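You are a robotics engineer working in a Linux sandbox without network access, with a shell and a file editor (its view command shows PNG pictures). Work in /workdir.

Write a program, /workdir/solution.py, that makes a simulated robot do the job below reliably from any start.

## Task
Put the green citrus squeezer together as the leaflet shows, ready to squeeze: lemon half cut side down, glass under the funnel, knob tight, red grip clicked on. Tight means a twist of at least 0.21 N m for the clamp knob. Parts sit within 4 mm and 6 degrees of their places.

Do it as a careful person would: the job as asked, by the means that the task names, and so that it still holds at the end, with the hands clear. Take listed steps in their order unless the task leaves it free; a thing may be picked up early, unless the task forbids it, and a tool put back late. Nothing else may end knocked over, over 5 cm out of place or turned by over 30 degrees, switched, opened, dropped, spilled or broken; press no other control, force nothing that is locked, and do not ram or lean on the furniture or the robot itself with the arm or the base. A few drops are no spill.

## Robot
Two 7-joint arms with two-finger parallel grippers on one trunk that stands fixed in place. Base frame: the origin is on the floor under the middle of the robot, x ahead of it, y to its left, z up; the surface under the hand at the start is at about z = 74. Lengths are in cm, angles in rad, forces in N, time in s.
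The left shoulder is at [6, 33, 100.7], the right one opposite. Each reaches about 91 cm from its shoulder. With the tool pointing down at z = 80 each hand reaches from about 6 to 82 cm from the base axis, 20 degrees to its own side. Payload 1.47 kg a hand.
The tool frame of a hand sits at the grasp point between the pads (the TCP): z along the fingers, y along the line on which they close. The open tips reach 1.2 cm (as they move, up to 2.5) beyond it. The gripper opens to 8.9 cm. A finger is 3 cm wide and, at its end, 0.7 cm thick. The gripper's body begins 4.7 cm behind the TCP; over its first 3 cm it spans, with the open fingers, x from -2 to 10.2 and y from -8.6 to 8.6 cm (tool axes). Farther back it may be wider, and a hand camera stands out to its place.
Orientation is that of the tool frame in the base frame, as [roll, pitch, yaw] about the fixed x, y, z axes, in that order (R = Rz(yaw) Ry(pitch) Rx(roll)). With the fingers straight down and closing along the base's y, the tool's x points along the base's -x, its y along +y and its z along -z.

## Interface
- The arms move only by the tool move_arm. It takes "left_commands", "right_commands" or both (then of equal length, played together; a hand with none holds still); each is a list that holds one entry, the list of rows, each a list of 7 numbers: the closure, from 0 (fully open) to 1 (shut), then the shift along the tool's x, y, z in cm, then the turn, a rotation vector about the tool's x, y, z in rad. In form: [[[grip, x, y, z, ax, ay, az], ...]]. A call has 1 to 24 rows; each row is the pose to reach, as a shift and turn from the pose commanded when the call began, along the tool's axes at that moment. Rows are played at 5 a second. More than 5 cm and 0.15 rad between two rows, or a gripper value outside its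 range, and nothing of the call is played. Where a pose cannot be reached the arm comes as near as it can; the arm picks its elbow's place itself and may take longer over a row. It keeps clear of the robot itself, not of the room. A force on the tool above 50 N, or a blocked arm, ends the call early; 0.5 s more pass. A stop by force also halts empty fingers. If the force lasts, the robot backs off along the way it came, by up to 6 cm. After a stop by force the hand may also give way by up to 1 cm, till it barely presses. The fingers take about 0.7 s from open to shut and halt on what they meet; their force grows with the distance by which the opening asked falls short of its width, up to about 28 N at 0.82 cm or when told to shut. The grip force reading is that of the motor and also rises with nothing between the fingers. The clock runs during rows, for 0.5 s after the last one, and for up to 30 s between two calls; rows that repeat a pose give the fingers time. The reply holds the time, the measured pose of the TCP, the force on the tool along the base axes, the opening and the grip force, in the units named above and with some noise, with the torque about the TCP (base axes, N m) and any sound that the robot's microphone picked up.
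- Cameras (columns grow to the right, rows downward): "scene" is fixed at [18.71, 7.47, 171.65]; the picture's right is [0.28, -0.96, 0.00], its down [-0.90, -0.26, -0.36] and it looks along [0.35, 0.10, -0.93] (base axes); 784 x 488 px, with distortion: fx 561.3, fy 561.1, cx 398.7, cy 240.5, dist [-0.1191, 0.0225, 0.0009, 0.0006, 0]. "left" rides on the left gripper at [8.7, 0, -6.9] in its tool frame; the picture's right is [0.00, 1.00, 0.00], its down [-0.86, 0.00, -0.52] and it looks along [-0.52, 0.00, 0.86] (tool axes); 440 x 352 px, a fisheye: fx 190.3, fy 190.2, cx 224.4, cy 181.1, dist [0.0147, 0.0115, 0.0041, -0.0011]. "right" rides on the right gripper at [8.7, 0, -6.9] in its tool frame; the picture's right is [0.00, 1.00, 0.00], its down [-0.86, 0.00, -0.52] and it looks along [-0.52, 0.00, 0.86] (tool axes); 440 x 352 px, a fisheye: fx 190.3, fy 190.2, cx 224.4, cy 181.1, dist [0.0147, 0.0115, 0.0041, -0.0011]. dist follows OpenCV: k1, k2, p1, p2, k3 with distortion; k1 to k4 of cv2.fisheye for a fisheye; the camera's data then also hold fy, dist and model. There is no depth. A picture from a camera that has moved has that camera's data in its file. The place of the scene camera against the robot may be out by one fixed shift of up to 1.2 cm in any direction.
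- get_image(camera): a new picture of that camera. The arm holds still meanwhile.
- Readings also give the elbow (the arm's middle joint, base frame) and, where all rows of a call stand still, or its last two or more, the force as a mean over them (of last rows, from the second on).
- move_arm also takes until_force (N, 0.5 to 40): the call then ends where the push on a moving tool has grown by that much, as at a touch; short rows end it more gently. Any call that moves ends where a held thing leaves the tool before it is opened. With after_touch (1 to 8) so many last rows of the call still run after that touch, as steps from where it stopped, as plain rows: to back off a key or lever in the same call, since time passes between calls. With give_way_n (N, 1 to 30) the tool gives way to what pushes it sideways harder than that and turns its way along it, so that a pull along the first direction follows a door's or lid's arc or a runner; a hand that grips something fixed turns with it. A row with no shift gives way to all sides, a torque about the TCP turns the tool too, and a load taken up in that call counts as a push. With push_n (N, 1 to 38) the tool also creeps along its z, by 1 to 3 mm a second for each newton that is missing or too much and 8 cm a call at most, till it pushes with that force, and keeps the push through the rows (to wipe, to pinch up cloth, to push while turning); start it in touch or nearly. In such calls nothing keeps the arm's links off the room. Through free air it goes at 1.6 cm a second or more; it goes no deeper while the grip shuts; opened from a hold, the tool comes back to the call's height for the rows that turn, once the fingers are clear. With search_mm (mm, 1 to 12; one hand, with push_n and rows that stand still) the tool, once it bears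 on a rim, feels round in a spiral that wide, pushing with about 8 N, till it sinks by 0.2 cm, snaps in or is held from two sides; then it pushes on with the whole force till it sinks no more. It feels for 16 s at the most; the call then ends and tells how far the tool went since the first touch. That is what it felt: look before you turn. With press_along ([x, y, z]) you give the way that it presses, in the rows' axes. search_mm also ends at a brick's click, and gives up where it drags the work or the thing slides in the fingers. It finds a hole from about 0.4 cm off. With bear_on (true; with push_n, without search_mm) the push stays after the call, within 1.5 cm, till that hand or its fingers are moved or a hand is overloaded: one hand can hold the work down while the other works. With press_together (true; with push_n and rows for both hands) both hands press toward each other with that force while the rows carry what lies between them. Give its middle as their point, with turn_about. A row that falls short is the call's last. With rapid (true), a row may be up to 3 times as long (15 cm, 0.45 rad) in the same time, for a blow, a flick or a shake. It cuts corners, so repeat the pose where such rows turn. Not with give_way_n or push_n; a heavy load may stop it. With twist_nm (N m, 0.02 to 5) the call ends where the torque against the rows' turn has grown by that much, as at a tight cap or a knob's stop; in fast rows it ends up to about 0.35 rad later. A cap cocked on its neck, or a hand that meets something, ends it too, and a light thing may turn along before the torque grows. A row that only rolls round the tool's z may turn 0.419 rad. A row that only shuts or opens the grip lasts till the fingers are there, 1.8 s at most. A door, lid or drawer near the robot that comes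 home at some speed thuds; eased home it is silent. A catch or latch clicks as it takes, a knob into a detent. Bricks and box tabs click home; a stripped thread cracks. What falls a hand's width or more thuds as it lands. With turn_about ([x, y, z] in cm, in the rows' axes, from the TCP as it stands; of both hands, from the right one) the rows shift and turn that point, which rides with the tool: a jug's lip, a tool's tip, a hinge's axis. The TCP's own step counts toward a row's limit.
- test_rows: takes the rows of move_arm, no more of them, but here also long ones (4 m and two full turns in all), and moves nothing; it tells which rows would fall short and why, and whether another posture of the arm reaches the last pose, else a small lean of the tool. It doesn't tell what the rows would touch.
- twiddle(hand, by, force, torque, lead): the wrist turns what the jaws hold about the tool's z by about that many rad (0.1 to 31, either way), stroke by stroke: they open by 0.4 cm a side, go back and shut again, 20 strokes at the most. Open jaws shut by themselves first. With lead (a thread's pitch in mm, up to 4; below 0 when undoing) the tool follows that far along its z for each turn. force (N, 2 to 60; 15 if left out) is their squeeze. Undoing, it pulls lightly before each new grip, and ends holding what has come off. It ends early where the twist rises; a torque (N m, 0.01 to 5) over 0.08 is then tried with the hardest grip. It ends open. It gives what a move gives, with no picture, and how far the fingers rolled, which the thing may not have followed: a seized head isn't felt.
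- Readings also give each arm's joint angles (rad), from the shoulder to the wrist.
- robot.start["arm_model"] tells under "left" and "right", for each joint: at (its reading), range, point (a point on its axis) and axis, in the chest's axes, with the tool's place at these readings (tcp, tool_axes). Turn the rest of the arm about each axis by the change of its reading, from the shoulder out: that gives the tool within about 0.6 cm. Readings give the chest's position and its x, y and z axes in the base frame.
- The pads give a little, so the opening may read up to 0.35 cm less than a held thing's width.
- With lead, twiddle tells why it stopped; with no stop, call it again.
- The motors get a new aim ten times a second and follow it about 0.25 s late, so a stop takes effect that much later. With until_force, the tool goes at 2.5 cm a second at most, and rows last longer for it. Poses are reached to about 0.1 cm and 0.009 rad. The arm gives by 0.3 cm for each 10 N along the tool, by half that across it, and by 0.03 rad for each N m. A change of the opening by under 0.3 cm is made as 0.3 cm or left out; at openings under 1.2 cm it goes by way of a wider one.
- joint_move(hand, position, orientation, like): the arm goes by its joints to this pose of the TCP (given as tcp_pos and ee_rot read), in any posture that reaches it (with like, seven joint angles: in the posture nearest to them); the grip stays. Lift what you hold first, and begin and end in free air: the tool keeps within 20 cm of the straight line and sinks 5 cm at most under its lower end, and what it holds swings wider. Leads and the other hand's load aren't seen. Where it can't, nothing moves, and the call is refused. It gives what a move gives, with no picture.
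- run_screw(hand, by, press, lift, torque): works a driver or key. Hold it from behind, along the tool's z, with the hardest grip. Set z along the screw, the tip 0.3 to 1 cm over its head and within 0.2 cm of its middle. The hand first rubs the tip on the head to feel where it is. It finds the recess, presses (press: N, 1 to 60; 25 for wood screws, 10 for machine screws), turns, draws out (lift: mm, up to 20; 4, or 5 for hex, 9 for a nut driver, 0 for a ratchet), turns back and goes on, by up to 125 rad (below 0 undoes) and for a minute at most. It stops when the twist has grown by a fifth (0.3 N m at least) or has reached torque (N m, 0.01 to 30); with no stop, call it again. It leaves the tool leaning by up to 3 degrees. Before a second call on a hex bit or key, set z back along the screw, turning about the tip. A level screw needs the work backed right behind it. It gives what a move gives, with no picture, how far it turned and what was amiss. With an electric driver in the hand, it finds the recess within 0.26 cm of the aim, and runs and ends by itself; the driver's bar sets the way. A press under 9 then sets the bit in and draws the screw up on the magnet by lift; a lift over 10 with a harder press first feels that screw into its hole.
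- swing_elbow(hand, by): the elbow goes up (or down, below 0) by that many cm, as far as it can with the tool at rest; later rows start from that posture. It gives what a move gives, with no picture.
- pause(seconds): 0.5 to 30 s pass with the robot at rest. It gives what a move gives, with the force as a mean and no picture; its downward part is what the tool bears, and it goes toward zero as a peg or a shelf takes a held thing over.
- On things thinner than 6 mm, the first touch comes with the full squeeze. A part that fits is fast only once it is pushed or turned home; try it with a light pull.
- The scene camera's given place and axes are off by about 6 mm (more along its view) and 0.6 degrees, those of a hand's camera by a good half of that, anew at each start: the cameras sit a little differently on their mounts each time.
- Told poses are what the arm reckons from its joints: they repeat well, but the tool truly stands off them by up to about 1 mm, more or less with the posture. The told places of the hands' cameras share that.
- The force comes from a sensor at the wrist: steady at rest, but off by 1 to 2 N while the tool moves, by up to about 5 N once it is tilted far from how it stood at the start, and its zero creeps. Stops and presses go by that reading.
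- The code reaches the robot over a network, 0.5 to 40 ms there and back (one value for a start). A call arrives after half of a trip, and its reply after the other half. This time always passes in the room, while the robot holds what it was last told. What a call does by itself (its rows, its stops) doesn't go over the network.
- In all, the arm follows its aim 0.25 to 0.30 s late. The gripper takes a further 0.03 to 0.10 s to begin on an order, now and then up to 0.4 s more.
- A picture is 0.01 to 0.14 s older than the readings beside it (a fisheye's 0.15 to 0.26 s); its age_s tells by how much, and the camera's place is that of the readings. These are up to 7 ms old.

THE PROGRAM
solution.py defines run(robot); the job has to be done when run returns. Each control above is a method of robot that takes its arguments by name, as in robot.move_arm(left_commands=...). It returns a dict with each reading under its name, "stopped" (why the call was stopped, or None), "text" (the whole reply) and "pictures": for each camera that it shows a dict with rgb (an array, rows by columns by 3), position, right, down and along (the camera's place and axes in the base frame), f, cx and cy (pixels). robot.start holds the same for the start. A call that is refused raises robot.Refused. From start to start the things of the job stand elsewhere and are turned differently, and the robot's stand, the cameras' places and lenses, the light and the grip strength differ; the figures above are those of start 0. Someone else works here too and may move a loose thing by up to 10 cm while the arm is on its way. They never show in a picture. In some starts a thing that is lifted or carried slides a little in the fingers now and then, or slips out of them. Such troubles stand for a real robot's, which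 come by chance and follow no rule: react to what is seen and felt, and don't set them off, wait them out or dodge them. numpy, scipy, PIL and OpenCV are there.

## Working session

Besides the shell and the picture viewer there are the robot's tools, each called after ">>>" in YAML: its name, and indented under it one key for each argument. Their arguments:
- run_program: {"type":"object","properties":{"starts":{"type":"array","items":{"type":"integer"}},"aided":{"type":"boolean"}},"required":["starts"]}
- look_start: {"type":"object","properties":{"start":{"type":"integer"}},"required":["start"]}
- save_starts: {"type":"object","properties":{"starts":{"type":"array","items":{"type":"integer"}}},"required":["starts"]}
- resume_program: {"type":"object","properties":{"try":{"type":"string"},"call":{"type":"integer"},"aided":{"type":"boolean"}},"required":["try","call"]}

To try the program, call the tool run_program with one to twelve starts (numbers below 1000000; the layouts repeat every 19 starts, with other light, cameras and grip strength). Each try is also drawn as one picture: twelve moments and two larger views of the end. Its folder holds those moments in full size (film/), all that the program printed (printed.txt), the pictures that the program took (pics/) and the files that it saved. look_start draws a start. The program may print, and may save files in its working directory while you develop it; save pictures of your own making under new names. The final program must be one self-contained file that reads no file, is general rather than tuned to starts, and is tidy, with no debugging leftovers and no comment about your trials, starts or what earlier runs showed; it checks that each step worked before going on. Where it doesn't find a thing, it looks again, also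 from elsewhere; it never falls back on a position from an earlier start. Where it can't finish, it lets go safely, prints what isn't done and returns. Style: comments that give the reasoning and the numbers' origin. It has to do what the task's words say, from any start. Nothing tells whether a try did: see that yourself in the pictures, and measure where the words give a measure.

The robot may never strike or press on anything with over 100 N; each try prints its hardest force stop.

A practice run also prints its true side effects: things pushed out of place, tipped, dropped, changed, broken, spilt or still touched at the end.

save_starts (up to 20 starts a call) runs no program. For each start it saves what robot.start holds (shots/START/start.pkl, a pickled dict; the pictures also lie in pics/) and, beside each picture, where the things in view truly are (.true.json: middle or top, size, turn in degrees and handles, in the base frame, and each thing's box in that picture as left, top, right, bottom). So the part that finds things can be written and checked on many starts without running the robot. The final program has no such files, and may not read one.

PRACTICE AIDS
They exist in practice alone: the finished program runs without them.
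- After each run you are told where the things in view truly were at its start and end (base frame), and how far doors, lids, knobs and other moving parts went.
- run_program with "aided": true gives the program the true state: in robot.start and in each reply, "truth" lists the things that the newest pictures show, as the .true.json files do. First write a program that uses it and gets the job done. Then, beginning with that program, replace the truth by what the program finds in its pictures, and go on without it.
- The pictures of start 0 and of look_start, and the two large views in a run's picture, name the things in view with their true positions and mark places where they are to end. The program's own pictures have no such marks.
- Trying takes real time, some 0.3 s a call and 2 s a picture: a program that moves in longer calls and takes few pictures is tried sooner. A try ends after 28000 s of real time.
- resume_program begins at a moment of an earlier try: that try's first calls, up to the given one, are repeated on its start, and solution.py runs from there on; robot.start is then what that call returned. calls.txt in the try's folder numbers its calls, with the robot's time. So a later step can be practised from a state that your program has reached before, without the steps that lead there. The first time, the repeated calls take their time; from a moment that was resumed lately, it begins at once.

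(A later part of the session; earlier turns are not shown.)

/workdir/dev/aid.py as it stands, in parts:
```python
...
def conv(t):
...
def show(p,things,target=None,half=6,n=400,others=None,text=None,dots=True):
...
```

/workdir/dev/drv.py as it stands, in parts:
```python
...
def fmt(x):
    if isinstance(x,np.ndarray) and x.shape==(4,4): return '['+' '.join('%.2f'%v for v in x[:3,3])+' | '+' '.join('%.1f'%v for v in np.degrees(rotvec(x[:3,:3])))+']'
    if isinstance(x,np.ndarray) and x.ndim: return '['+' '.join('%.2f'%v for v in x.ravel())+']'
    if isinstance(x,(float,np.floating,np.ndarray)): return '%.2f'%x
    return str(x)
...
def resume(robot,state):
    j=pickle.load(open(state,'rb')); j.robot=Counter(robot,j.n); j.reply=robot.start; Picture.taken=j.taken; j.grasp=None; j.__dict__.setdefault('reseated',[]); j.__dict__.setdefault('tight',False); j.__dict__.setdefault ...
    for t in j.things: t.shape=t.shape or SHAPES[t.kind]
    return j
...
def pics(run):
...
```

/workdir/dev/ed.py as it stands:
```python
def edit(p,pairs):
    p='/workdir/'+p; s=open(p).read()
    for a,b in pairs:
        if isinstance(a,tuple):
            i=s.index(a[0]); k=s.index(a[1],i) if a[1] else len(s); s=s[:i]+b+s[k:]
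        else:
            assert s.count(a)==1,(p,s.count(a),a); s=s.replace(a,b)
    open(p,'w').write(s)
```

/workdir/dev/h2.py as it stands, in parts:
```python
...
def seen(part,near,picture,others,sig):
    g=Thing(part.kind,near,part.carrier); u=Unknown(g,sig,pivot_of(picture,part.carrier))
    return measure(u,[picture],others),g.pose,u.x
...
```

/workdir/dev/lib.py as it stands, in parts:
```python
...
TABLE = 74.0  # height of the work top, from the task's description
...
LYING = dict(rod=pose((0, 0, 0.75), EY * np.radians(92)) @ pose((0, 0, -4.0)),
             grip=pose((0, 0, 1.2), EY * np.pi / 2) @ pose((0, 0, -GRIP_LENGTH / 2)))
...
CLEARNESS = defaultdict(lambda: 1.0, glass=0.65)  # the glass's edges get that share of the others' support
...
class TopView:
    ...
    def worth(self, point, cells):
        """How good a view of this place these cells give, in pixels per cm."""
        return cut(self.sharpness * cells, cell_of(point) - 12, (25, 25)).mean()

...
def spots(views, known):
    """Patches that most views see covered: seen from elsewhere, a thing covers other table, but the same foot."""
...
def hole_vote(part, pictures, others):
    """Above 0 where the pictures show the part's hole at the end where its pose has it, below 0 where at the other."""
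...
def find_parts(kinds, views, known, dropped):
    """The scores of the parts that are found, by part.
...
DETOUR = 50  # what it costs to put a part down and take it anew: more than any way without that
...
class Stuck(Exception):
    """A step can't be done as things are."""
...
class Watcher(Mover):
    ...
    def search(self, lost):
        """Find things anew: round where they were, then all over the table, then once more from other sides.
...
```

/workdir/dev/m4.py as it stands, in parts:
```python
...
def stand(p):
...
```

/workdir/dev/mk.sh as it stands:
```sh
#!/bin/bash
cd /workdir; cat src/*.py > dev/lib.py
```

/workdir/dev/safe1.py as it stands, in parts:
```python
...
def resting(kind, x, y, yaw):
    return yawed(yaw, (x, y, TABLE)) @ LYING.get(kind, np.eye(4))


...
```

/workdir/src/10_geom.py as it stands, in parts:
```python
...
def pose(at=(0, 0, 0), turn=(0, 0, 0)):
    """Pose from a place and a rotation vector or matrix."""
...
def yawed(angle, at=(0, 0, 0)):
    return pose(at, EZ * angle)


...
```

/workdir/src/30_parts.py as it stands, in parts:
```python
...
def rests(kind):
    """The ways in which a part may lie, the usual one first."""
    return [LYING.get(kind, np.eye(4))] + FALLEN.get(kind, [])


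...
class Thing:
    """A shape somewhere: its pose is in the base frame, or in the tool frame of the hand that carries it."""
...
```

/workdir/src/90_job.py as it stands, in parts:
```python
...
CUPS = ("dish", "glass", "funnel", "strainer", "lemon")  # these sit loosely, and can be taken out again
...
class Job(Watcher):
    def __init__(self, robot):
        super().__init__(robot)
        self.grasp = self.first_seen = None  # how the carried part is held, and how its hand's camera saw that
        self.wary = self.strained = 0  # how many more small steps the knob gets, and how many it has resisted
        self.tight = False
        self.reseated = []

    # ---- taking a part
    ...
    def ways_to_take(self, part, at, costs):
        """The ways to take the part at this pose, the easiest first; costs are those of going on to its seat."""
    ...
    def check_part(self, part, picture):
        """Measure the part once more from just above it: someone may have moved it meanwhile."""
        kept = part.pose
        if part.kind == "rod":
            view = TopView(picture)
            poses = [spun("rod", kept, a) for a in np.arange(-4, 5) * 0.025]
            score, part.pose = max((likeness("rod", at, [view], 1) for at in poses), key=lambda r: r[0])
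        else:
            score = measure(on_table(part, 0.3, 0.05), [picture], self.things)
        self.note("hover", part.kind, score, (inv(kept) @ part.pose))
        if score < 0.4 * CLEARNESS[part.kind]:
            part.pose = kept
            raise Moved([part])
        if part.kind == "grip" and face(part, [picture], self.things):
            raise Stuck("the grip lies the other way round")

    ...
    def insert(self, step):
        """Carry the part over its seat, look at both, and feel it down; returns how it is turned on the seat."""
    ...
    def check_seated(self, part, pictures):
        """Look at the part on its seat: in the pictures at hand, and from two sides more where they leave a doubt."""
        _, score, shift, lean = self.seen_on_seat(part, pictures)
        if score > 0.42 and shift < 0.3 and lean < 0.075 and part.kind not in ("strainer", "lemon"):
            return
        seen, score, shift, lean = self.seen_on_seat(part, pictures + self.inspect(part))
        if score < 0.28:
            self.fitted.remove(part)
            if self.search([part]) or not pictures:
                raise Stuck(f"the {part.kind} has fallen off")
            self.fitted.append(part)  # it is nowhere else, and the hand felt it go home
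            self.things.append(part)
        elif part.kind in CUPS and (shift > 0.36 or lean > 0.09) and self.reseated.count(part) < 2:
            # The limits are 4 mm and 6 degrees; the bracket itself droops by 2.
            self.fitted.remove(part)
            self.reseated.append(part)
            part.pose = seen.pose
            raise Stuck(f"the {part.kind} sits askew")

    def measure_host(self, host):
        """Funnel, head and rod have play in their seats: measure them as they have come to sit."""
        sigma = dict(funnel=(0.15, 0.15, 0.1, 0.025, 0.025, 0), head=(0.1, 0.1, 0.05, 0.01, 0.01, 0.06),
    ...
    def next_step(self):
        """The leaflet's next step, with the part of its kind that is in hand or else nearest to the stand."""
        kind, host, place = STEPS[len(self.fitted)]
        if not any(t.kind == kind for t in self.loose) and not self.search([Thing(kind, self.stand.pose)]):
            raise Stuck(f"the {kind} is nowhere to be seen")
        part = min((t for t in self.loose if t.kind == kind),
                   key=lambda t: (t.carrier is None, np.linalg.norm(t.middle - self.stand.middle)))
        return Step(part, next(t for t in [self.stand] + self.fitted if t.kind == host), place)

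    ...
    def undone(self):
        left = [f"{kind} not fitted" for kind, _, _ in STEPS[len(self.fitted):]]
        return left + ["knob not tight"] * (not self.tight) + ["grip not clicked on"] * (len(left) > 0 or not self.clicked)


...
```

```bash
cd /workdir && cat src/50_arm.py src/60_body.py; cat dev/y4.py dev/aid.py dev/x1.py dev/res.sh dev/stub.py dev/build.py dev/rec.py
```

```text
# ---------------------------------------------------------------- the arms

TURN_COST = 20.0  # cm of shift that count as much as 1 rad of turn
ROW_SHIFT, ROW_TURN = 3.0, 0.13  # a row in free air; the limits are 5 cm and 0.15 rad


class Arm:
    """Kinematics from the told arm model. Its least-change tracking matches the robot's own choice of elbow."""

    def __init__(self, start, hand):
        model, chest, axes = start["arm_model"][hand], np.array(start["chest position"]), np.array(start["chest axes"])
        self.home = np.array(model["at"])
        self.low, self.high = np.array(model["range"]).T
        self.points, self.axes = np.array(model["point"]) @ axes + chest, unit(np.array(model["axis"]) @ axes)
        self.tool = pose(np.array(model["tcp"]) @ axes + chest,
                         Rotation.from_matrix((np.array(model["tool_axes"]) @ axes).T).as_matrix())
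        self.cross = np.array([np.cross(np.eye(3), a) for a in self.axes])
        self.cross2 = self.cross @ self.cross
        self.shoulder = self.points[0]

    def forward(self, Q):
        """Joint points, joint axes and tool poses for rows of joint angles."""
        d = (Q - self.home)[..., None, None]
        turns = np.eye(3) + np.sin(d) * self.cross + (1 - np.cos(d)) * self.cross2
        R, t = np.tile(np.eye(3), (len(Q), 1, 1)), np.zeros((len(Q), 3))
        points, axes, T = np.empty((len(Q), 7, 3)), np.empty((len(Q), 7, 3)), np.zeros((len(Q), 4, 4))
        for j in range(7):
            points[:, j], axes[:, j] = R @ self.points[j] + t, R @ self.axes[j]
            R = R @ turns[:, j]
            t = points[:, j] - R @ self.points[j]
        T[:, :3, :3], T[:, :3, 3], T[:, 3, 3] = R @ self.tool[:3, :3], R @ self.tool[:3, 3] + t, 1
        return points, axes, T

    def track(self, Q, goals, rounds, free_roll=False):
        """Joint angles for the goal poses, reached from Q by the least change; and the error that is left."""
        low, high = self.low.copy(), self.high.copy()
        if free_roll:
            low[6], high[6] = -20, 20
        for k in range(rounds + 1):
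            points, axes, T = self.forward(Q)
            turn = rotvec(goals[:, :3, :3] @ T[:, :3, :3].transpose(0, 2, 1))
            error = np.c_[goals[:, :3, 3] - T[:, :3, 3], TURN_COST * turn]
            if k == rounds:
                return Q, np.linalg.norm(error, axis=1)
            J = np.concatenate([np.cross(axes, T[:, None, :3, 3] - points), TURN_COST * axes], 2)
            willing = J * np.clip(np.minimum(Q - low, high - Q) / 0.3, 0.02, 1)[..., None]
            step = (willing @ np.linalg.solve(J.transpose(0, 2, 1) @ willing + np.eye(6), error[..., None]))[..., 0]
            step *= np.minimum(1, 0.3 / (np.abs(step).max(1, keepdims=True) + 1e-9))
            Q = np.clip(Q + step, low + 0.02, high - 0.02)

    def solve(self, goals, rest):
        """The postures in which the arm arrives at the goals from its rest posture, wrist roll within its range."""
        Q, start = np.tile(rest, (len(goals), 1)), self.forward(rest[None])[2][0]
        lean = np.array([swing(start[:3, 2], g[:3, 2]) for g in goals])
        for f in np.linspace(0, 1, 9)[1:]:
            between = np.tile(np.eye(4), (len(goals), 1, 1))
            between[:, :3, :3] = Rotation.from_rotvec(f * lean).as_matrix() @ start[:3, :3]
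            between[:, :3, 3] = start[:3, 3] + f * (goals[:, :3, 3] - start[:3, 3])
            Q, _ = self.track(Q, between, 2, True)
        _, axes, T = self.forward(Q)
        Q[:, 6] += (rotvec(goals[:, :3, :3] @ T[:, :3, :3].transpose(0, 2, 1)) * axes[:, 6]).sum(1)
        Q, error = self.track(Q, goals, 6, True)
        Q[:, 6] = wrap(Q[:, 6])
        return Q, error

    def room(self, Q):
        """How far the joints are from their ends; the elbow's end is the stretched arm, at 0.41 rad."""
        return np.minimum(np.minimum(Q - self.low, self.high - Q).min(-1), Q[..., 3] - 0.41)

    def balls(self, Q, gap, load=None):
        """Middles and radii of balls that hold hand, load and forearm; and how many of them belong to the hand."""
        points, _, T = self.forward(Q)
        local = hand_balls(round(gap, 1))
        if load is not None:
            local = np.vstack([local, np.c_[apply(load.pose, load.shape.beads), np.full(len(load.shape.beads), 0.2)]])
        f = np.linspace(0, 1, 7)[:, None]
        middles = [T[:, None, :3, 3] + local[:, :3] @ T[:, :3, :3].transpose(0, 2, 1),
                   points[:, None, 4] * (1 - f) + points[:, None, 3] * f]
        return np.concatenate(middles, 1), np.r_[local[:, 3], 7.0, 6.5, 6.0, 6.0, 6.5, 7.0, 7.5], len(local)

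    def whole(self, q, gap):
        """Rows of x, y, z and radius for the entire arm, down to its foot."""
        middles, radii, _ = self.balls(q[None], gap)
        elbow = self.forward(q[None])[0][0, 3]
        trunk = np.vstack([np.linspace(elbow, self.shoulder, 6)[1:], self.shoulder - EZ * np.array([[8], [16], [24]])])
        return np.vstack([np.c_[middles[0], radii], np.c_[trunk, np.full(len(trunk), 8.0)]])


class Room:
    """What an arm must keep clear of: skin points, the table, the wall behind it, and the robot itself."""

    def __init__(self, points, wall, other_arm, shoulder):
        self.tree, self.wall, self.shoulder = cKDTree(points), wall, shoulder
        self.other = other_arm[other_arm[:, 3] > 2]

    def clearance(self, middles, radii, hand_count):
        gaps = np.empty(middles.shape[:2])
        for group in (radii < 1, (radii >= 1) & (radii < 3), radii >= 3):
            far = radii[group].max() + 3
            distance = self.tree.query(middles[:, group], distance_upper_bound=far)[0]
            gaps[:, group] = np.minimum(distance, far)
        gaps = np.minimum(gaps, self.wall - middles[..., 0]) - radii
        # The table's height is well known, so fingertips and load may come close to it.
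        above = middles[..., 2] - TABLE - radii
        gaps = np.minimum(gaps, np.where(radii < 1, np.maximum(above, 12 * above), above))
        large = radii > 2
        robot = np.linalg.norm(middles[:, large, None] - self.other[:, :3], axis=3) - self.other[:, 3]
        # The robot keeps some 3 cm from itself; the arm's own foot and shoulder are 9 cm thick.
        own = middles[:, :hand_count + 1] - self.shoulder
        own[..., 2] = np.maximum(own[..., 2] - 4, 0)
        own = np.linalg.norm(own, axis=2) - radii[:hand_count + 1] - 9
        return np.min([gaps.min(1), (robot.min(2) - radii[large]).min(1) - 3, own.min(1) - 1], 0).clip(max=3)


def straight(a, b, shift=ROW_SHIFT, turn=ROW_TURN):
    """Poses from a (left out) to b along a straight line."""
    d, w = b[:3, 3] - a[:3, 3], rotvec(b[:3, :3] @ a[:3, :3].T)
    n = int(max(1, np.ceil(np.linalg.norm(d) / shift - 1e-6), np.ceil(np.linalg.norm(w) / turn - 1e-6)))
    return [pose(a[:3, 3] + f * d, pose(turn=f * w)[:3, :3] @ a[:3, :3]) for f in np.arange(1, n + 1) / n]


def turnings(a, b):
    """Ways to turn from a to b, as (angle, function of 0..1): about the upright or the tool's axis, either way round."""
    Ra, Rb, ways = a[:3, :3], b[:3, :3], []
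    lean = swing(Ra[:, 2], Rb[:, 2])
    roll = yaw_of((pose(turn=lean)[:3, :3] @ Ra).T @ Rb)
    tip = swing(EZ, Ra @ Rb.T @ EZ) * -1
    spin = yaw_of(Rb @ (pose(turn=tip)[:3, :3] @ Ra).T)
    for extra in (0, 2 * np.pi):
        r, s = roll - np.copysign(extra, roll), spin - np.copysign(extra, spin)
        ways.append((np.linalg.norm(tip) + abs(s), lambda f, s=s: (yawed(f * s) @ pose(turn=f * tip))[:3, :3] @ Ra))
        if min(-Ra[2, 2], -Rb[2, 2]) < 0.99:
            ways.append((np.linalg.norm(lean) + abs(r) + 0.5,
                         lambda f, r=r: pose(turn=f * lean)[:3, :3] @ Ra @ yawed(f * r)[:3, :3]))
    return ways


def route(a, b, vias, turning):
    """Poses from a to b through the points vias; the tool turns between the first and the last of them."""
    angle, turned = turning
    line = np.array(vias, float)
    run = np.r_[0, np.cumsum(np.linalg.norm(np.diff(line, axis=0), axis=1) + 1e-6)]
    n = int(max(1, np.ceil(run[-1] / ROW_SHIFT), np.ceil(angle / ROW_TURN)))
    middle = [pose([np.interp(f * run[-1], run, line[:, k]) for k in range(3)], turned(f)) for f in np.arange(n + 1) / n]
    first = straight(a, middle[0]) if np.linalg.norm(line[0] - a[:3, 3]) > 0.01 else []
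    last = straight(middle[-1], b) if np.linalg.norm(line[-1] - b[:3, 3]) > 0.01 else []
    return first + middle[1:] + last


def via_choices(a, b):
    """Batches of waypoints: the direct line, then over things, then round them nearer the robot, then anywhere."""
    p, q = a[:3, 3], b[:3, 3]

    def at(point, z):
        return np.r_[point[:2], max(point[2], TABLE + z)]

    yield [[p, q], [p + 3 * EZ, q + 3 * EZ], [p - 6 * a[:3, 2], q - 6 * b[:3, 2]]]
    heights = (12, 19, 27, 33, 40)
    yield [v for z in heights for v in ([at(p, z), at(q, z)], [at(p, z), q], [p, at(q, z)])]
    yield [[at(p, min(z, 14)), (x, (p[1] + q[1]) / 2, TABLE + z), at(q, min(z, 14))]
           for x in (32, 42, 52) for z in (14, 26, 36)]
    rng = np.random.default_rng(1)
    for spread in (6, 10, 14, 18):
        yield [[p + rng.uniform(0, 6) * unit(EZ * rng.random() - a[:3, 2]),
                at(p + rng.normal(size=3) * spread - EX * spread / 2, 10),
                at(q + rng.normal(size=3) * spread - EX * spread / 2, 10),
                q + rng.uniform(0, 6) * unit(EZ * rng.random() - b[:3, 2])] for _ in range(14)]


def follow(arm, Q, paths, room, gap, load, free_roll=False):
    """Track several paths at once. Returns, per path and pose, joints, tracking error and clearance."""
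    n = max(map(len, paths))
    goals = np.array([list(p) + [p[-1]] * (n - len(p)) for p in paths])
    joints, errors = np.empty((len(paths), n, 7)), np.empty((len(paths), n))
    for k in range(n):
        Q, errors[:, k] = arm.track(Q, goals[:, k], 3, free_roll)
        joints[:, k] = Q
    clear = np.full(errors.shape, -9.0)
    for i in np.flatnonzero(errors.max(1) < 0.2):
        m = len(paths[i])
        clear[i, :m] = room.clearance(*arm.balls(joints[i, :m], gap, load))
        clear[i, m:] = clear[i, m - 1]
    return joints, errors, clear


def plan_route(arm, q, a, b, room, gap, load, tail=()):
    """The shortest of many ways from a to b that the arm can follow, and from whose end it can go on along tail."""
    ways = turnings(a, b)
    here = room.clearance(*arm.balls(q[None], gap, load))[0]
    for batch in via_choices(a, b):
        paths = [route(a, b, vias, way) for vias in batch for way in ways]
        joints, errors, clear = follow(arm, np.tile(q, (len(paths), 1)), paths, room, gap, load)
        for i in np.argsort([len(p) for p in paths], kind="stable"):
            places = np.array([T[:3, 3] for T in paths[i]])
            n, there = len(places), clear[i, len(places) - 1]
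            # 1.2 cm to spare, except where the way has to begin or end closer than that.
            needed = np.min([np.full(n, 1.2), here - 0.1 + 0.1 * np.linalg.norm(places - a[:3, 3], axis=1),
                             max(there, 0.15) - 0.1 + 0.1 * np.linalg.norm(places - b[:3, 3], axis=1)], 0)
            jump = np.abs(np.diff(np.vstack([q, joints[i, :n]]), axis=0)).max()
            slack = min(0.045, arm.room(q) - 0.01)
            if (clear[i, :n] < needed).any() or jump > 0.45 or arm.room(joints[i, :n]).min() < slack:
                continue
            if len(tail):
                after, error, free = follow(arm, joints[i, n - 1:n], [tail], room, gap, None)
                if error.max() > 0.1 or free.min() < -0.1 or arm.room(after).min() < 0.04:
                    continue
            return paths[i]
    return None



# ---------------------------------------------------------------- the robot

class Stuck(Exception):
    """A step can't be done as things are."""


class NoWay(Stuck):
    """No path was found; nothing has been touched."""


class Body:
    """The robot's controls in terms of poses in the base frame, and its newest readings."""

    def __init__(self, robot):
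        self.robot, self.reply = robot, robot.start
        self.arms = {hand: Arm(robot.start, hand) for hand in HANDS}
        self.cameras = {hand: Camera(hand) for hand in HANDS}
        self.closure = dict.fromkeys(HANDS, 0.0)
        self.sounds = []

    def do(self, control, **arguments):
        try:
            self.reply = getattr(self.robot, control)(**arguments)
        except self.robot.Refused as refusal:
            raise NoWay(f"{control} was refused: {refusal}") from None
        if self.reply.get("heard"):
            self.sounds.append(str(self.reply["heard"]))
        return self.reply

    def reading(self, hand, name):
        return np.array(self.reply[f"{hand}_{name}"], float)

    def tool(self, hand):
        return pose(self.reading(hand, "tcp_pos"), Rotation.from_euler("xyz", self.reading(hand, "ee_rot")).as_matrix())

    def gap(self, hand):
        return max(0.0, float(self.reading(hand, "finger_gap")))

    def joints(self, hand):
        return self.reading(hand, "joint angles")

    def whole_arm(self, hand):
        return self.arms[hand].whole(self.joints(hand), self.gap(hand))

    def play(self, hand, poses, opening=None, **options):
        """Take the tool through the poses; returns why it was stopped, or None."""
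        if opening is not None:
            self.closure[hand] = float(np.clip(1 - opening / FULL_GAP, 0, 1))
        poses = list(poses)
        while poses:
            here = self.tool(hand)
            poses = straight(here, poses[0], 4.5, 0.14) + poses[1:]
            steps = np.array([np.r_[T[:3, 3], rotvec(T[:3, :3])] for T in (inv(here) @ T for T in poses[:24])])
            # Far from a call's first pose the rotation vectors spread: begin anew before they pass the limit.
            wide = np.flatnonzero(np.linalg.norm(np.diff(steps[:, 3:], axis=0), axis=1) > 0.148)
            count = wide[0] + 1 if len(wide) else len(steps)
            rows = [[self.closure[hand], *map(float, step)] for step in steps[:count]]
            if self.do("move_arm", **{f"{hand}_commands": [rows]}, **options)["stopped"]:
                return self.reply["stopped"]
            poses = poses[count:]
        return None

    def line(self, hand, goal, step=ROW_SHIFT, rest=0, **options):
        """Go straight to the goal in rows of that step, and stand there for some rows more."""
        return self.play(hand, straight(self.tool(hand), goal, step) + [goal] * rest, **options)

    def feel(self, hand, way, enough=0.15, force=4.0):
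        """Go slowly along the way until something is met; returns the distance that is left.

        A stop takes effect a row late: rows of 2.5 mm keep what that adds under 20 N. The force
        reading wanders while the tool moves, so a stop counts only when it repeats.
        """
        end, left = self.tool(hand)[:3, 3] + way, np.linalg.norm(way)
        for attempt in range(10):
            stopped = self.line(hand, shifted(self.tool(hand), left * unit(way)), 0.25, until_force=force)
            before, left = left, (end - self.tool(hand)[:3, 3]) @ unit(way)
            if not stopped or left < enough or (attempt and before - left < 0.15):
                break
        return left

    def settle(self, hand, goal):
        """Go to the goal, and once more for what the arm fell short."""
        return self.line(hand, goal, 1.2) or self.line(hand, goal)

    def jaws(self, hand, opening):
        return self.play(hand, [self.tool(hand)], opening)

    def stand_still(self, hand):
        """Two rows at rest: the forces are then given as a mean, and a picture shows the tool where it is."""
        return self.play(hand, [self.tool(hand)] * 2)

    def snap(self, name):
        data = self.robot.get_image(camera=name)["pictures"][name]
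        return Picture(data, self.cameras[name], {h: self.tool(h) for h in HANDS}, {h: self.gap(h) for h in HANDS},
                       {h: self.whole_arm(h) for h in HANDS})
# reachability over layouts, with displaced parts
from drv import *
import json,glob
def setup(s):
    st=pickle.load(open(f'/workdir/shots/{s}/start.pkl','rb'))
    class R: start=st
    j=Job(R); T=[]
    for f in ('scene','left','right'):
        for t in json.load(open(f'/workdir/shots/{s}/pics/000_{f}.true.json'))['things']:
            if not any(u['name']==t['name'] and u['centre']==t['centre'] for u in T): T.append(t)
    things,pts,j.wall=world(T); sh=Shape(); sh.skin=pts; sh.points=np.zeros((1,3)); j.others=Thing('other',np.eye(4),shape=sh)
    j.things=things+[j.others]; j.stand=[t for t in things if t.kind=='stand'][0]; return j
rng=np.random.default_rng(int(sys.argv[1])); N=int(sys.argv[2])
for s in map(int,sys.argv[3:]):
    j=setup(s); out=[]; t0=time.process_time()
    for k in range(12):
        if not any(t.kind==STEPS[k][0] for t in j.loose): out.append(f'{STEPS[k][0]}:hidden'); th=Thing(STEPS[k][0],resting(STEPS[k][0],30,-60,0)); j.things.append(th); st=j.next_step()
        else:
            st=j.next_step(); p=st.part; costs=j.seatable(st); base=p.pose; res=''
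            oth=cKDTree(np.vstack([apply(t.pose,t.shape.skin)[:,:2] for t in j.things if t is not p]))
            for n in range(N+1):
                for _ in range(100):
                    at=shifted(base,heading(rng.uniform(0,7))*rng.uniform(4,10)) if n else base
                    if not n or (oth.query(apply(at,p.shape.skin)[:,:2])[0].min()>1.5 and apply(at,p.shape.ball[0])[0]>34): break
                res+='.' if j.ways_to_take(p,at,costs) else 'r' if j.ways_to_take(p,at) else 'X%s'%apply(at,p.shape.ball[0])[:2].round().astype(int)
            if res.strip('.'): out.append(f'{p.kind}:{res}')
        st.part.pose=st.seat; j.fitted.append(st.part)
    print(s,*out,round(time.process_time()-t0),flush=True)
import sys; sys.path[:0]=['/workdir/dev','/workdir']
from lib import *
NAMES={'squeezer stand':'stand','drip dish':'dish','juice glass':'glass','spacer sleeve':'sleeve','funnel bracket':'bracket','juice funnel':'funnel','round strainer':'strainer','small lemon half':'lemon','squeezer head':'head','lever rod':'rod','clamp knob':'knob','lever grip':'grip'}
BACK=dict(stand=(4.7,0),bracket=(4.38,0),head=(3.9,0.55))
def conv(t):
    k=NAMES[t['name']]; x,y,z=t['centre']; a=np.radians(t['yaw']-90)
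    if k in BACK:
        b,dy=BACK[k]; o=np.array([x,y,0])-b*heading(a)-dy*heading(a+np.pi/2)
        return Thing(k,resting(k,o[0],o[1],a))
    if k=='rod':
        a=np.radians(t['yaw']+180); o=np.array([x,y,0])-1.9*heading(a)
        return Thing(k,resting(k,o[0],o[1],a))
    return Thing(k,resting(k,x,y,a))
def board(xc,yc):
    return np.array([(xc-9.7+.4*z,yc+y,TABLE+z) for z in np.arange(0,27,1.2) for y in np.arange(-21,21.1,1.2)])
def world(T):
    things=[conv(t) for t in T if t['name'] in NAMES]; pts=[np.zeros((0,3))]; wall=94
    for t in T:
        if t['name'] in NAMES: continue
        if 'citrus' in t['name']: pts.append(board(*t['centre'][:2])); wall=t['centre'][0]+9.7
        elif 'leaflet' not in t['name']:
            r=max(t['size'][:2] if t['tilt']<45 else t['size'])/2
            s=Shape(1,.8).lathe([(r,0),(r,t['foot_top_z'][1]-74)]); pts.append(s.skin+[*t['centre'][:2],74])
    return things,np.vstack(pts),wall
import pickle,time
from vt import rect,sheet,lab,proj
def load_log(fn,s):
    st=pickle.load(open(f'/workdir/shots/{s}/start.pkl','rb'))
    class R: start=st
    b=Body(R); out=[]
    for e in pickle.load(open(fn,'rb')):
        b.reply=e['read']
        p=Picture(e['pic'],b.cameras[e['cam']],{h:b.tool(h) for h in HANDS},{h:b.gap(h) for h in HANDS},{h:b.whole_arm(h) for h in HANDS})
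        p.tag=e['tag']; p.truth=e['truth']; out.append(p)
    return b,out
def fixed_data(p):
    d=dict(p.data); F=p.frame; d.update(position=F[:3,3],right=F[:3,0],down=F[:3,1],along=F[:3,2]); return d
def show(p,things,target=None,half=6,n=400,others=None,text=None,dots=True):
    if target is None: target=apply(p.placed(things[0]),things[0].shape.ball[0])
    im,v=rect(fixed_data(p),target,half,n,True)
    for k,t in enumerate(things if dots else []):
        s=Sighting(t,p,others if others is not None else things)
        if len(s.points):
            for u in proj(v,apply(p.placed(t),s.points)):
                if abs(u).max()<3000: cv2.circle(im,tuple(np.rint(u*16).astype(int)),12,[(0,0,255),(255,0,255),(255,128,0),(0,200,255)][k%4],-1,cv2.LINE_AA,4)
    return lab(im,text) if text is not None else im
def p6(T): return np.r_[T[:3,3].round(2),np.degrees(rotvec(T[:3,:3])).round(1)]
np.set_printoptions(suppress=True,linewidth=170,precision=3)
def load_run(fn,s=0,cal='cal0.pkl'):
    b,P=load_log(fn,s)
    if cal:
        fix,_=pickle.load(open('/workdir/dev/'+cal,'rb'))
        for h in HANDS: b.cameras[h].fix=fix[h]
    for p,e in zip(P,pickle.load(open(fn,'rb'))): p.things=[Thing(*t) for t in e['things']]; p.read=e['read']
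    return b,P
from drv import *
def st(run,k):
    j=pickle.load(open(f'/workdir/runs/{run}/state_{k}.pkl','rb'))
    for t in j.things: t.shape=t.shape or SHAPES[t.kind]
    return j
if __name__=='__main__':
  b,P=pics('024_start0')
  last=None
  for n,p in P.items():
    t=[t['centre'] for t in p.truth if 'stand' in t['name']]
    if t and t[0]!=last: print(n,p.tag,p.call,p.read['clock'],t,p.tools[p.camera.name][:3,3]); last=t[0]
  j=st('024_start0',0); step=j.step(*STEPS[0]); print(j.seatable(step))
#!/bin/bash
# res.sh RUN k upto : solution.py resumes from that state
cd /workdir; dev/mk.sh
cat > solution.py <<EOT
import os
os.environ['OMP_NUM_THREADS']=os.environ['OPENBLAS_NUM_THREADS']='1'
import sys; sys.path.insert(0,'/workdir/dev')
from drv import *
def run(robot): go(robot,'/workdir/runs/$1/state_$2.pkl',$3)
EOT
grep "== state $2 " runs/$1/notes.txt
import os
os.environ['OMP_NUM_THREADS']=os.environ['OPENBLAS_NUM_THREADS']='1'
import sys; sys.path.insert(0,'/workdir/dev')
from drv import *
def run(robot): go(robot)
"""src -> self-contained solution (notes stripped)"""
import re,glob,sys,ast
s=''.join(open(f).read() for f in sorted(glob.glob('/workdir/src/*.py')))
s=s.replace("    def note(self, *what):\n        pass\n\n","")
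out=[l for l in s.split('\n') if not l.strip().startswith('self.note(')]
s='\n'.join(out)
ast.parse(s)
assert 'note(' not in s and 'self.true' not in s
open(sys.argv[1] if len(sys.argv)>1 else '/workdir/solution.py','w').write(s)
print(len(out),'lines', max(map(len,out)))
from aid import *
class Counter:
    def __init__(s,r,n=0): s.r=r; s.n=n; s.start=r.start; s.Refused=r.Refused; s.truth=r.start.get('truth'); s.real=0
    def __getattr__(s,k):
        f=getattr(s.r,k)
        def g(**a):
            s.n+=1; t=time.time(); x=f(**a); s.real+=time.time()-t
            if 'truth' in x and k=='get_image': s.truth=x['truth']
            return x
        return g
def entry(b,p,tag=''):
    return dict(tag=tag,cam=p.camera.name,pic=p.data,read={k:v for k,v in b.reply.items() if k not in('pictures','arm_model','text','truth')},truth=b.robot.truth,things=[(t.kind,t.pose.copy(),t.carrier) for t in b.things if t.kind in SHAPES])
def load(run):
    d=pickle.load(open(f'/workdir/runs/{run}/log.pkl','rb'))
    class R: start=d['start']
    b=Mover(R); P=[]
    for e in [e for e in d['log'] if e['cam']!='scene']:
        b.reply=e['read']
        p=Picture(e['pic'],b.cameras[e['cam']],{h:b.tool(h) for h in HANDS},{h:b.gap(h) for h in HANDS},{h:b.whole_arm(h) for h in HANDS})
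        p.tag=e['tag']; p.truth=e['truth']; p.read=e['read']; p.things=[Thing(*t) for t in e['things']]; p.extra=e.get('extra'); P.append(p)
    b.truth=[]
    for t in [t for p in P for t in p.truth or []]:
        if not any(u['name']==t['name'] and np.linalg.norm(np.subtract(u['centre'],t['centre']))<1 for u in b.truth): b.truth.append(t)
    return b,P
SURVEY=['021_start0','021_start1']+[f'022_start{s}' for s in range(21,33)]+[f'023_start{s}' for s in range(33,38)]
```

```bash
cd /workdir && export OMP_NUM_THREADS=1 OPENBLAS_NUM_THREADS=1 && python3 - <<'EOF'
import sys; sys.path.insert(0,'dev')
from ed import edit
edit('src/90_job.py',[
("""        self.reseated = []
""","""        self.reseated, self.unconfirmed = [], []
"""),
("""        if score < 0.28:
            self.fitted.remove(part)""","""        if score < 0.4 * CLEARNESS[part.kind]:
            self.fitted.remove(part)"""),
("""            self.things.append(part)
        elif part.kind in CUPS and (shift > 0.36 or lean > 0.09) and self.reseated.count(part) < 2:
            # The limits are 4 mm and 6 degrees; the bracket itself droops by 2.
            self.fitted.remove(part)
            self.reseated.append(part)
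            part.pose = seen.pose
            raise Stuck(f"the {part.kind} sits askew")
""","""            self.things.append(part)
        elif part.kind not in CUPS or (shift < 0.36 and lean < 0.09):
            return  # the limits are 4 mm and 6 degrees; the bracket itself droops by 2
        elif self.reseated.count(part) < 2:
            self.fitted.remove(part)
            self.reseated.append(part)
            part.pose = seen.pose
            raise Stuck(f"the {part.kind} sits askew")
        self.unconfirmed.append(part.kind)
"""),
("""        if not any(t.kind == kind for t in self.loose) and not self.search([Thing(kind, self.stand.pose)]):
            raise Stuck(f"the {kind} is nowhere to be seen")
""","""        if not any(t.kind == kind for t in self.loose):
            if self.vain_searches > 3 or not self.search([Thing(kind, self.stand.pose)]):
                raise Stuck(f"the {kind} is nowhere to be seen")
"""),
("""        return left + ["knob not tight"] * (not self.tight) + ["grip not clicked on"] * (len(left) > 0 or not self.clicked)
""","""        left += ["knob not tight"] * (not self.tight) + ["grip not clicked on"] * (len(left) > 0 or not self.clicked)
        return left + [f"{kind} not seen to sit right" for kind in self.unconfirmed]
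"""),
])
edit('dev/aid.py',[("def conv(t):","def resting(kind,x,y,yaw): return yawed(yaw,(x,y,TABLE)) @ LYING.get(kind,np.eye(4))\ndef conv(t):")])
edit('dev/y4.py',[("res+='.' if j.ways_to_take(p,at,costs) else 'r' if j.ways_to_take(p,at) else","w=j.ways_to_take(p,at,costs); res+='.' if w and w[0].cost<DETOUR else 'r' if w else")])
edit('dev/drv.py',[("j.__dict__.setdefault('reseated',[]);","j.__dict__.setdefault('reseated',[]); j.__dict__.setdefault('unconfirmed',[]);")])
EOF
dev/mk.sh; cd dev; (python3 y4.py 1 2 0 1 2 3 4 5 6 7 8 9 > /tmp/ya.txt 2>&1 & python3 y4.py 1 2 10 11 12 13 14 15 16 17 18 > /tmp/yb.txt 2>&1; wait); cat /tmp/ya.txt /tmp/yb.txt
```

```text
0 20
1 20
2 21
3 19
4 21
5 22
6 bracket:r.r 22
7 bracket:.r. 20
8 21
9 20
10 20
11 bracket:rrr 23
12 20
13 grip:.X[78  0]. 20
14 22
15 bracket:..r 21
16 21
17 20
18 19
```

```bash
cd /workdir && cat dev/q2.py dev/r1.py; ls runs | tail -40; grep -n "LANDED\|DROP" runs/034_start6*/notes.txt | cut -c1-200
```

```text
import sys; sys.path.insert(0,'/workdir/dev')
from drv import *
b,P=pics(sys.argv[1]); pt=np.array(eval(sys.argv[2])); kind=sys.argv[3]; ns=eval(sys.argv[4])
ps=[P[n] for n in ns]; known=[t for t in ps[-1].things if t.kind!=kind]
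for p in ps: p.camera.fix=[q for q in ps if q.camera.name==p.camera.name][-1].camera.fix
views=[TopView(p) for p in ps]
top=table_top(views)
for s in spots(views,known):
    if np.linalg.norm((s.middle-pt)[:2])<12:
        sc,t=fit(kind,LYING.get(kind,np.eye(4)),s,views,known)
        print(s.middle,s.radius,{k:round(float(v),1) for k,v in s.colours.items()},sc,t and fmt(t.middle), t and np.degrees(yaw_of(t.pose)))
ims=[]
c=cell_of(pt)
ws=[v.worth(pt,v.seen) for v in views]; print(np.round(ws,1))
for i in np.argsort(ws)[::-1][:4]:
    v=views[i]; uv=v.picture.project(GRID); rgb=v.picture.sample(v.picture.rgb,uv)*v.seen[...,None]
    m=np.dstack([v.paints['steel']*255*v.seen,top*120,v.open*120]).astype(np.uint8)
    ims.append(np.vstack([cv2.resize(cut(x,c-55,(110,110)),(300,300))[::-1,::-1] for x in(rgb.astype(np.uint8),m)]))
cv2.imwrite('/workdir/v/q.png',np.hstack(ims)[...,::-1])
"""regression of find on recorded surveys"""
import sys; sys.path.insert(0,'/workdir/dev')
from drv import *
import lib
for run in sys.argv[1:]:
    b,P=pics(run); ps=[p for p in P.values() if p.tag=='survey']
    for p in ps: p.camera.fix=[q for q in ps if q.camera.name==p.camera.name][-1].camera.fix
    truth=[]
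    for t in [t for p in ps[::-1] for t in p.truth or []]:
        if not any(u['name']==t['name'] and np.linalg.norm(np.subtract(u['centre'],t['centre']))<1 for u in truth): truth.append(t)
    class W(Watcher):
        def __init__(s): s.things=[t for t in ps[-1].things if t.kind in('stand','leaflet')]; s.others=None; s.rest=ps[12:]; s.rounds=0
        def closer_views(s,places):
            r,s.rest=s.rest,[]; s.rounds+=1; return [TopView(p) for p in r]
    w=W(); t0=time.process_time(); views=[TopView(p) for p in ps[:12]]
    found=w.find([k for k,_,_ in STEPS],views)
    bad=[]
    for f in found:
        d=min([np.linalg.norm((np.array(t['centre'])-f.middle)[:2]) for t in truth if NAMES.get(t['name'])==f.kind] or [99])
        if d>0.6: bad.append((f.kind,round(d,1),f.middle.round()))
    left=[k for k,_,_ in STEPS]
    for f in found: left.remove(f.kind)
    lf=find_leaflet(views[:4]); l0=[t for t in w.things if t.kind=='leaflet'][0]
    print(run,len(ps),'cpu',round(time.process_time()-t0),'rounds',w.rounds,'missing',left,'bad',bad,'leaf',lf and np.abs(lf.pose-l0.pose)[:2,3].round(1),flush=True)
025_start0
025_start2
026_start38
026_start39
026_start40
026_start41
026_start42
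026_start43
026_start44
026_start45
026_start46
026_start47
027_start42
028_start48
028_start49
028_start50
028_start51
028_start52
028_start53
028_start54
028_start55
028_start56
029_start50
030_start51
031_start54
032_start57
033_start58
033_start59
033_start60
033_start61
033_start62
033_start63
033_start64
033_start65
033_start66
033_start75
034_start60
034_start61
034_start62
034_start63
runs/034_start60/notes.txt:19:  70 p21     191 DROP lemon 9 [62.80 -0.11 88.52]
runs/034_start60/notes.txt:20:  77 p23     209 LANDED lemon [63.57 10.52 90.47] [([63.0, -1.3, 75.7], 3.0, 0)]
runs/034_start60/notes.txt:30: 101 p30     260 DROP head 6 [47.81 -6.52 89.27]
runs/034_start60/notes.txt:31: 112 p32     296 LANDED head [65.74 9.51 103.37] [([46.4, -7.2, 78.1], 112.0, 0)]
runs/034_start60/notes.txt:40: 135 p39     344 DROP knob 10 [59.37 -5.00 95.52]
runs/034_start60/notes.txt:41: 142 p41     364 LANDED knob [59.44 -5.37 93.33] [([63.6, -12.4, 75.0], -59.0, 180)]
runs/034_start60/notes.txt:58: 175 p49     436 DROP dish 9 [55.22 6.11 80.17]
runs/034_start60/notes.txt:59: 180 p51     445 LANDED dish [55.22 6.09 78.32] [([53.2, 5.0, 74.7], -126.0, 0)]
runs/034_start60/notes.txt:69: 208 p59     504 LANDED bracket [58.71 31.06 78.98] [([58.9, 31.0, 74.9], -148.0, 0)]
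runs/034_start60/notes.txt:78: 231 p66     550 DROP funnel 3 [49.57 15.40 86.98]
runs/034_start60/notes.txt:79: 239 p68     570 LANDED funnel [63.47 10.49 89.03] [([49.0, 15.6, 76.2], 57.0, 0)]
runs/034_start60/notes.txt:90: 263 p75     619 DROP glass 10 [65.91 14.39 93.01]
runs/034_start60/notes.txt:91: 269 p77     633 LANDED glass [65.89 14.40 89.87] [([65.8, 24.7, 76.4], 23.0, 86)]
runs/034_start61/notes.txt:16:  74 p21     204 DROP lemon 5 [64.70 -1.08 87.98]
runs/034_start61/notes.txt:17:  79 p23     210 LANDED lemon [64.94 -1.13 86.42] [([69.7, -2.9, 75.7], 156.0, 0)]
runs/034_start61/notes.txt:27: 102 p30     255 DROP head 5 [68.34 20.70 87.92]
runs/034_start61/notes.txt:28: 104 p30     260 LANDED head [38.61 46.83 107.02] [([73.3, 11.1, 82.1], -39.0, 0)]
runs/034_start61/notes.txt:38: 126 p37     323 DROP knob 10 [44.91 -1.72 87.01]
runs/034_start61/notes.txt:39: 135 p39     349 LANDED knob [63.02 9.94 100.37] [([45.0, -1.8, 75.0], -143.0, 0)]
runs/034_start61/notes.txt:49: 156 p46     389 DROP strainer 7 [61.26 -11.64 88.04]
runs/034_start61/notes.txt:50: 164 p48     412 LANDED strainer [56.70 9.98 88.82] [([65.3, -18.5, 74.8], -134.0, 0)]
runs/034_start61/notes.txt:62: 187 p55     460 DROP dish 8 [40.38 24.89 83.95]
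runs/034_start61/notes.txt:63: 194 p57     478 LANDED dish [56.70 10.02 77.91] [([41.8, 25.0, 74.7], 172.0, 0)]
runs/034_start61/notes.txt:73: 216 p64     522 DROP bracket 11 [61.81 33.66 86.40]
runs/034_start61/notes.txt:74: 225 p66     546 LANDED bracket [58.58 10.09 100.26] [([63.6, 38.1, 74.9], -142.0, 0)]
runs/034_start61/notes.txt:84: 248 p73     595 DROP funnel 9 [64.21 18.15 97.83]
runs/034_start61/notes.txt:85: 255 p75     613 LANDED funnel [56.66 10.01 89.13] [([67.3, 19.0, 76.2], 32.0, 0)]
runs/034_start61/notes.txt:93: 277 p82     657 DROP glass 7 [49.27 29.61 86.68]
runs/034_start61/notes.txt:94: 284 p84     675 LANDED glass [56.58 9.99 81.35] [([40.2, 30.2, 76.4], -164.0, 86)]
runs/034_start61/notes.txt:103: 307 p91     726 DROP sleeve 10 [59.47 24.50 88.17]
runs/034_start61/notes.txt:104: 317 p93     758 LANDED sleeve [63.02 10.00 101.74] [([44.7, 8.7, 76.4], -152.0, 0), ([55.8, 23.1, 75.5], -65.0, 90)]
runs/034_start62/notes.txt:14:  66 p19     183 DROP lemon 8 [45.58 -10.37 85.47]
runs/034_start62/notes.txt:15:  74 p21     204 LANDED lemon [45.59 -10.36 84.06] [([43.8, -12.1, 75.7], 173.0, 0)]
runs/034_start62/notes.txt:27:  99 p28     253 DROP head 8 [53.12 -0.04 98.95]
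runs/034_start63/notes.txt:15:  67 p19     183 DROP lemon 4 [52.57 -9.40 84.74]
runs/034_start63/notes.txt:16:  75 p21     204 LANDED lemon [52.18 9.89 90.38] [([52.5, -10.2, 75.7], -11.0, 0)]
runs/034_start63/notes.txt:28:  98 p28     253 DROP head 5 [49.22 -3.01 98.23]
runs/034_start63/notes.txt:29: 101 p28     262 LANDED head [54.64 9.56 103.36] [([53.2, -2.5, 82.1], 88.0, 0)]
runs/034_start63/notes.txt:38: 125 p35     325 DROP knob 9 [46.86 -5.72 93.87]
runs/034_start63/notes.txt:39: 133 p37     350 LANDED knob [46.83 -5.73 91.95] [([44.9, -11.7, 75.0], -101.0, 0)]
runs/034_start63/notes.txt:51: 156 p44     397 DROP strainer 11 [46.69 8.96 92.43]
runs/034_start63/notes.txt:52: 163 p46     413 LANDED strainer [52.22 9.86 88.86] [([43.3, 9.0, 75.6], -52.0, 14)]
runs/034_start63/notes.txt:61: 185 p53     458 DROP dish 11 [50.49 32.07 83.46]
runs/034_start63/notes.txt:62: 193 p55     481 LANDED dish [52.20 10.00 77.95] [([48.9, 34.5, 74.7], -168.0, 0)]
runs/034_start63/notes.txt:71: 216 p62     530 DROP bracket 3 [61.12 44.04 80.92]
runs/034_start63/notes.txt:72: 223 p64     547 LANDED bracket [54.06 47.97 77.92] [([60.0, 40.5, 74.9], -3.0, 0)]
runs/034_start63/notes.txt:83: 246 p71     595 DROP funnel 9 [58.30 24.39 101.03]
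runs/034_start63/notes.txt:84: 254 p73     618 LANDED funnel [52.22 9.97 89.04] [([59.7, 24.7, 76.2], -12.0, 0)]
runs/034_start63/notes.txt:93: 276 p80     662 DROP glass 7 [42.80 18.02 84.09]
runs/034_start63/notes.txt:94: 286 p82     688 LANDED glass [52.27 10.00 81.32] [([41.3, 19.6, 76.8], 149.0, 0)]
runs/034_start63/notes.txt:104: 310 p89     742 DROP sleeve 3 [49.15 24.72 90.99]
runs/034_start63/notes.txt:105: 319 p91     770 LANDED sleeve [58.46 10.31 101.75] [([52.3, 26.9, 76.4], -26.0, 0), ([65.7, 17.0, 76.4], 166.0, 0)]
```

```bash
cd /workdir && export OMP_NUM_THREADS=1 OPENBLAS_NUM_THREADS=1 && cat > dev/f1.py <<'EOF'
"""fallen part detection on recorded pictures"""
import sys; sys.path.insert(0,'/workdir/dev')
from drv import *
cache={}
for arg in sys.argv[1:]:
    run,kind,n0,n1=arg.split(':')
    if run not in cache: cache={run:pics(run)}
    b,P=cache[run]; ps=[P[n] for n in range(int(n0),int(n1)+1)]
    known=[t for t in ps[-1].things if t.carrier is None]
    truth=[t for p in ps for t in p.truth or [] if NAMES.get(t['name'])==kind]
    views=[TopView(p) for p in ps]; t0=time.process_time()
    if kind!='sleeve': known=[t for t in known if t.kind!=kind]
    sc=find_parts([kind],views,known,True)
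    for f,s in sc.items():
        v=hole_vote(f,ps,known) if kind=='knob' else 0
        print(arg,'%.2f'%s,fmt(f.middle),'tilt %.0f'%np.degrees(np.arccos(f.pose[2,2])),'dir %.0f'%np.degrees(np.arctan2(f.pose[1,2],f.pose[0,2])),'vote %.1f'%v,end=' ')
    print('| truth',{(tuple(t['centre']),t['yaw'],t['tilt']) for t in truth},'cpu %.1f'%(time.process_time()-t0),flush=True)
EOF
grep -n "TROUBLE" runs/026_start45/notes.txt | cut -c1-150 | head -3;  grep -n "TROUBLE" runs/033_start59/notes.txt | cut -c1-150 | head -3
python3 dev/f1.py 033_start59:lemon:68:70 034_start60:knob:40:45 034_start60:knob:42:51 034_start60:glass:76:81 034_start61:glass:83:88 034_start61:sleeve:92:97 034_start61:knob:38:43 034_start63:knob:36:41 034_start63:glass:81:86 034_start63:strainer:45:50 034_start61:funnel:74:79 034_start61:lemon:22:27
```

```text
11:  93 p29     335 TROUBLE the dish not where expected None []
88: 205 p57     552 TROUBLE the funnel not where expected None ['thud']
89: 258 p79     682 TROUBLE the funnel is nowhere to be seen None ['thud']
130: 235 p62     594 TROUBLE the lemon not where expected None []
141: 262 p67     664 TROUBLE the lemon not where expected None ['thud']
033_start59:lemon:68:70 0.50 [51.90 -0.01 75.48] tilt 180 dir -126 vote 0.0 | truth {((51.5, 0.3, 75.4), 155.0, 149)} cpu 0.7
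034_start60:knob:40:45 0.54 [63.70 -12.27 75.00] tilt 0 dir 149 vote -29.1 | truth {((63.6, -12.4, 75.0), -59.0, 180)} cpu 2.2
034_start60:knob:42:51 0.58 [63.60 -12.34 75.04] tilt 0 dir 178 vote -53.9 | truth {((63.6, -12.4, 75.0), -59.0, 180)} cpu 2.7
034_start60:glass:76:81 0.25 [65.84 24.73 76.39] tilt 85 dir 111 vote 0.0 | truth {((65.8, 24.7, 76.4), 23.0, 86)} cpu 1.0
034_start61:glass:83:88 0.23 [40.35 30.07 76.38] tilt 85 dir -174 vote 0.0 | truth {((40.2, 30.2, 76.4), -164.0, 86)} cpu 1.0
034_start61:sleeve:92:97 0.72 [55.84 23.00 75.50] tilt 90 dir 25 vote 0.0 | truth {((55.8, 23.1, 75.5), -65.0, 90), ((44.7, 8.7, 76.4), -152.0, 0)} cpu 1.9
034_start61:knob:38:43 0.58 [45.04 -1.77 74.96] tilt 180 dir -51 vote -27.7 | truth {((45.0, -1.8, 75.0), -143.0, 0)} cpu 1.7
034_start63:knob:36:41 0.64 [44.87 -11.77 74.94] tilt 180 dir -130 vote -22.3 | truth {((44.9, -11.7, 75.0), -101.0, 0)} cpu 1.9
034_start63:glass:81:86 0.41 [41.43 19.52 76.81] tilt 0 dir 65 vote 0.0 | truth {((41.3, 19.6, 76.8), 149.0, 0)} cpu 1.6
034_start63:strainer:45:50 0.46 [43.40 9.14 74.93] tilt 0 dir -50 vote 0.0 | truth {((43.3, 9.0, 75.6), -52.0, 14)} cpu 0.8
034_start61:funnel:74:79 0.41 [67.36 18.81 76.22] tilt 0 dir -144 vote 0.0 | truth {((67.3, 19.0, 76.2), 32.0, 0)} cpu 6.6
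034_start61:lemon:22:27 0.77 [69.81 -2.98 75.51] tilt 0 dir 32 vote 0.0 | truth {((69.7, -2.9, 75.7), 156.0, 0)} cpu 1.0
```

```bash
cd /workdir && export OMP_NUM_THREADS=1 OPENBLAS_NUM_THREADS=1 && cat > dev/f2.py <<'EOF'
"""fallen part detection with overlay"""
import sys; sys.path.insert(0,'/workdir/dev')
from drv import *
cache={}; rows=[]
for arg in sys.argv[1:]:
    run,kind,n0,n1=arg.split(':')
    if run not in cache: cache={run:pics(run)}
    b,P=cache[run]; ps=[P[n] for n in range(int(n0),int(n1)+1)]
    known=[t for t in ps[-1].things if t.carrier is None and (t.kind!=kind or kind=='sleeve')]
    views=[TopView(p) for p in ps]
    pl=spots(views,known)
    for f,s in find_parts([kind],views,known,True).items():
        sp=min(pl,key=lambda q:np.linalg.norm(q.middle-f.middle))
        print(arg,[round(fit(kind,r,sp,views,known)[0],2) for r in rests(kind)])
        w=np.argsort([-v.worth(f.middle,v.seen) for v in views])[:2]
        rows.append(np.hstack([show(ps[i],[f],half=5,n=260,dots=d) for i in w for d in(False,True)]))
cv2.imwrite('/workdir/v/q.png',np.vstack(rows))
EOF
python3 dev/f2.py 033_start59:lemon:68:70 034_start60:glass:76:81 034_start61:glass:83:88 026_start45:funnel:58:66
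```

```text
033_start59:lemon:68:70 [np.float64(0.24), np.float64(0.45), np.float64(0.5)]
034_start60:glass:76:81 [np.float64(0.1), np.float64(0.25)]
034_start61:glass:83:88 [np.float64(0.07), np.float64(0.23)]
026_start45:funnel:58:66 [np.float64(0.16), np.float64(0.49), np.float64(0.22)]
```

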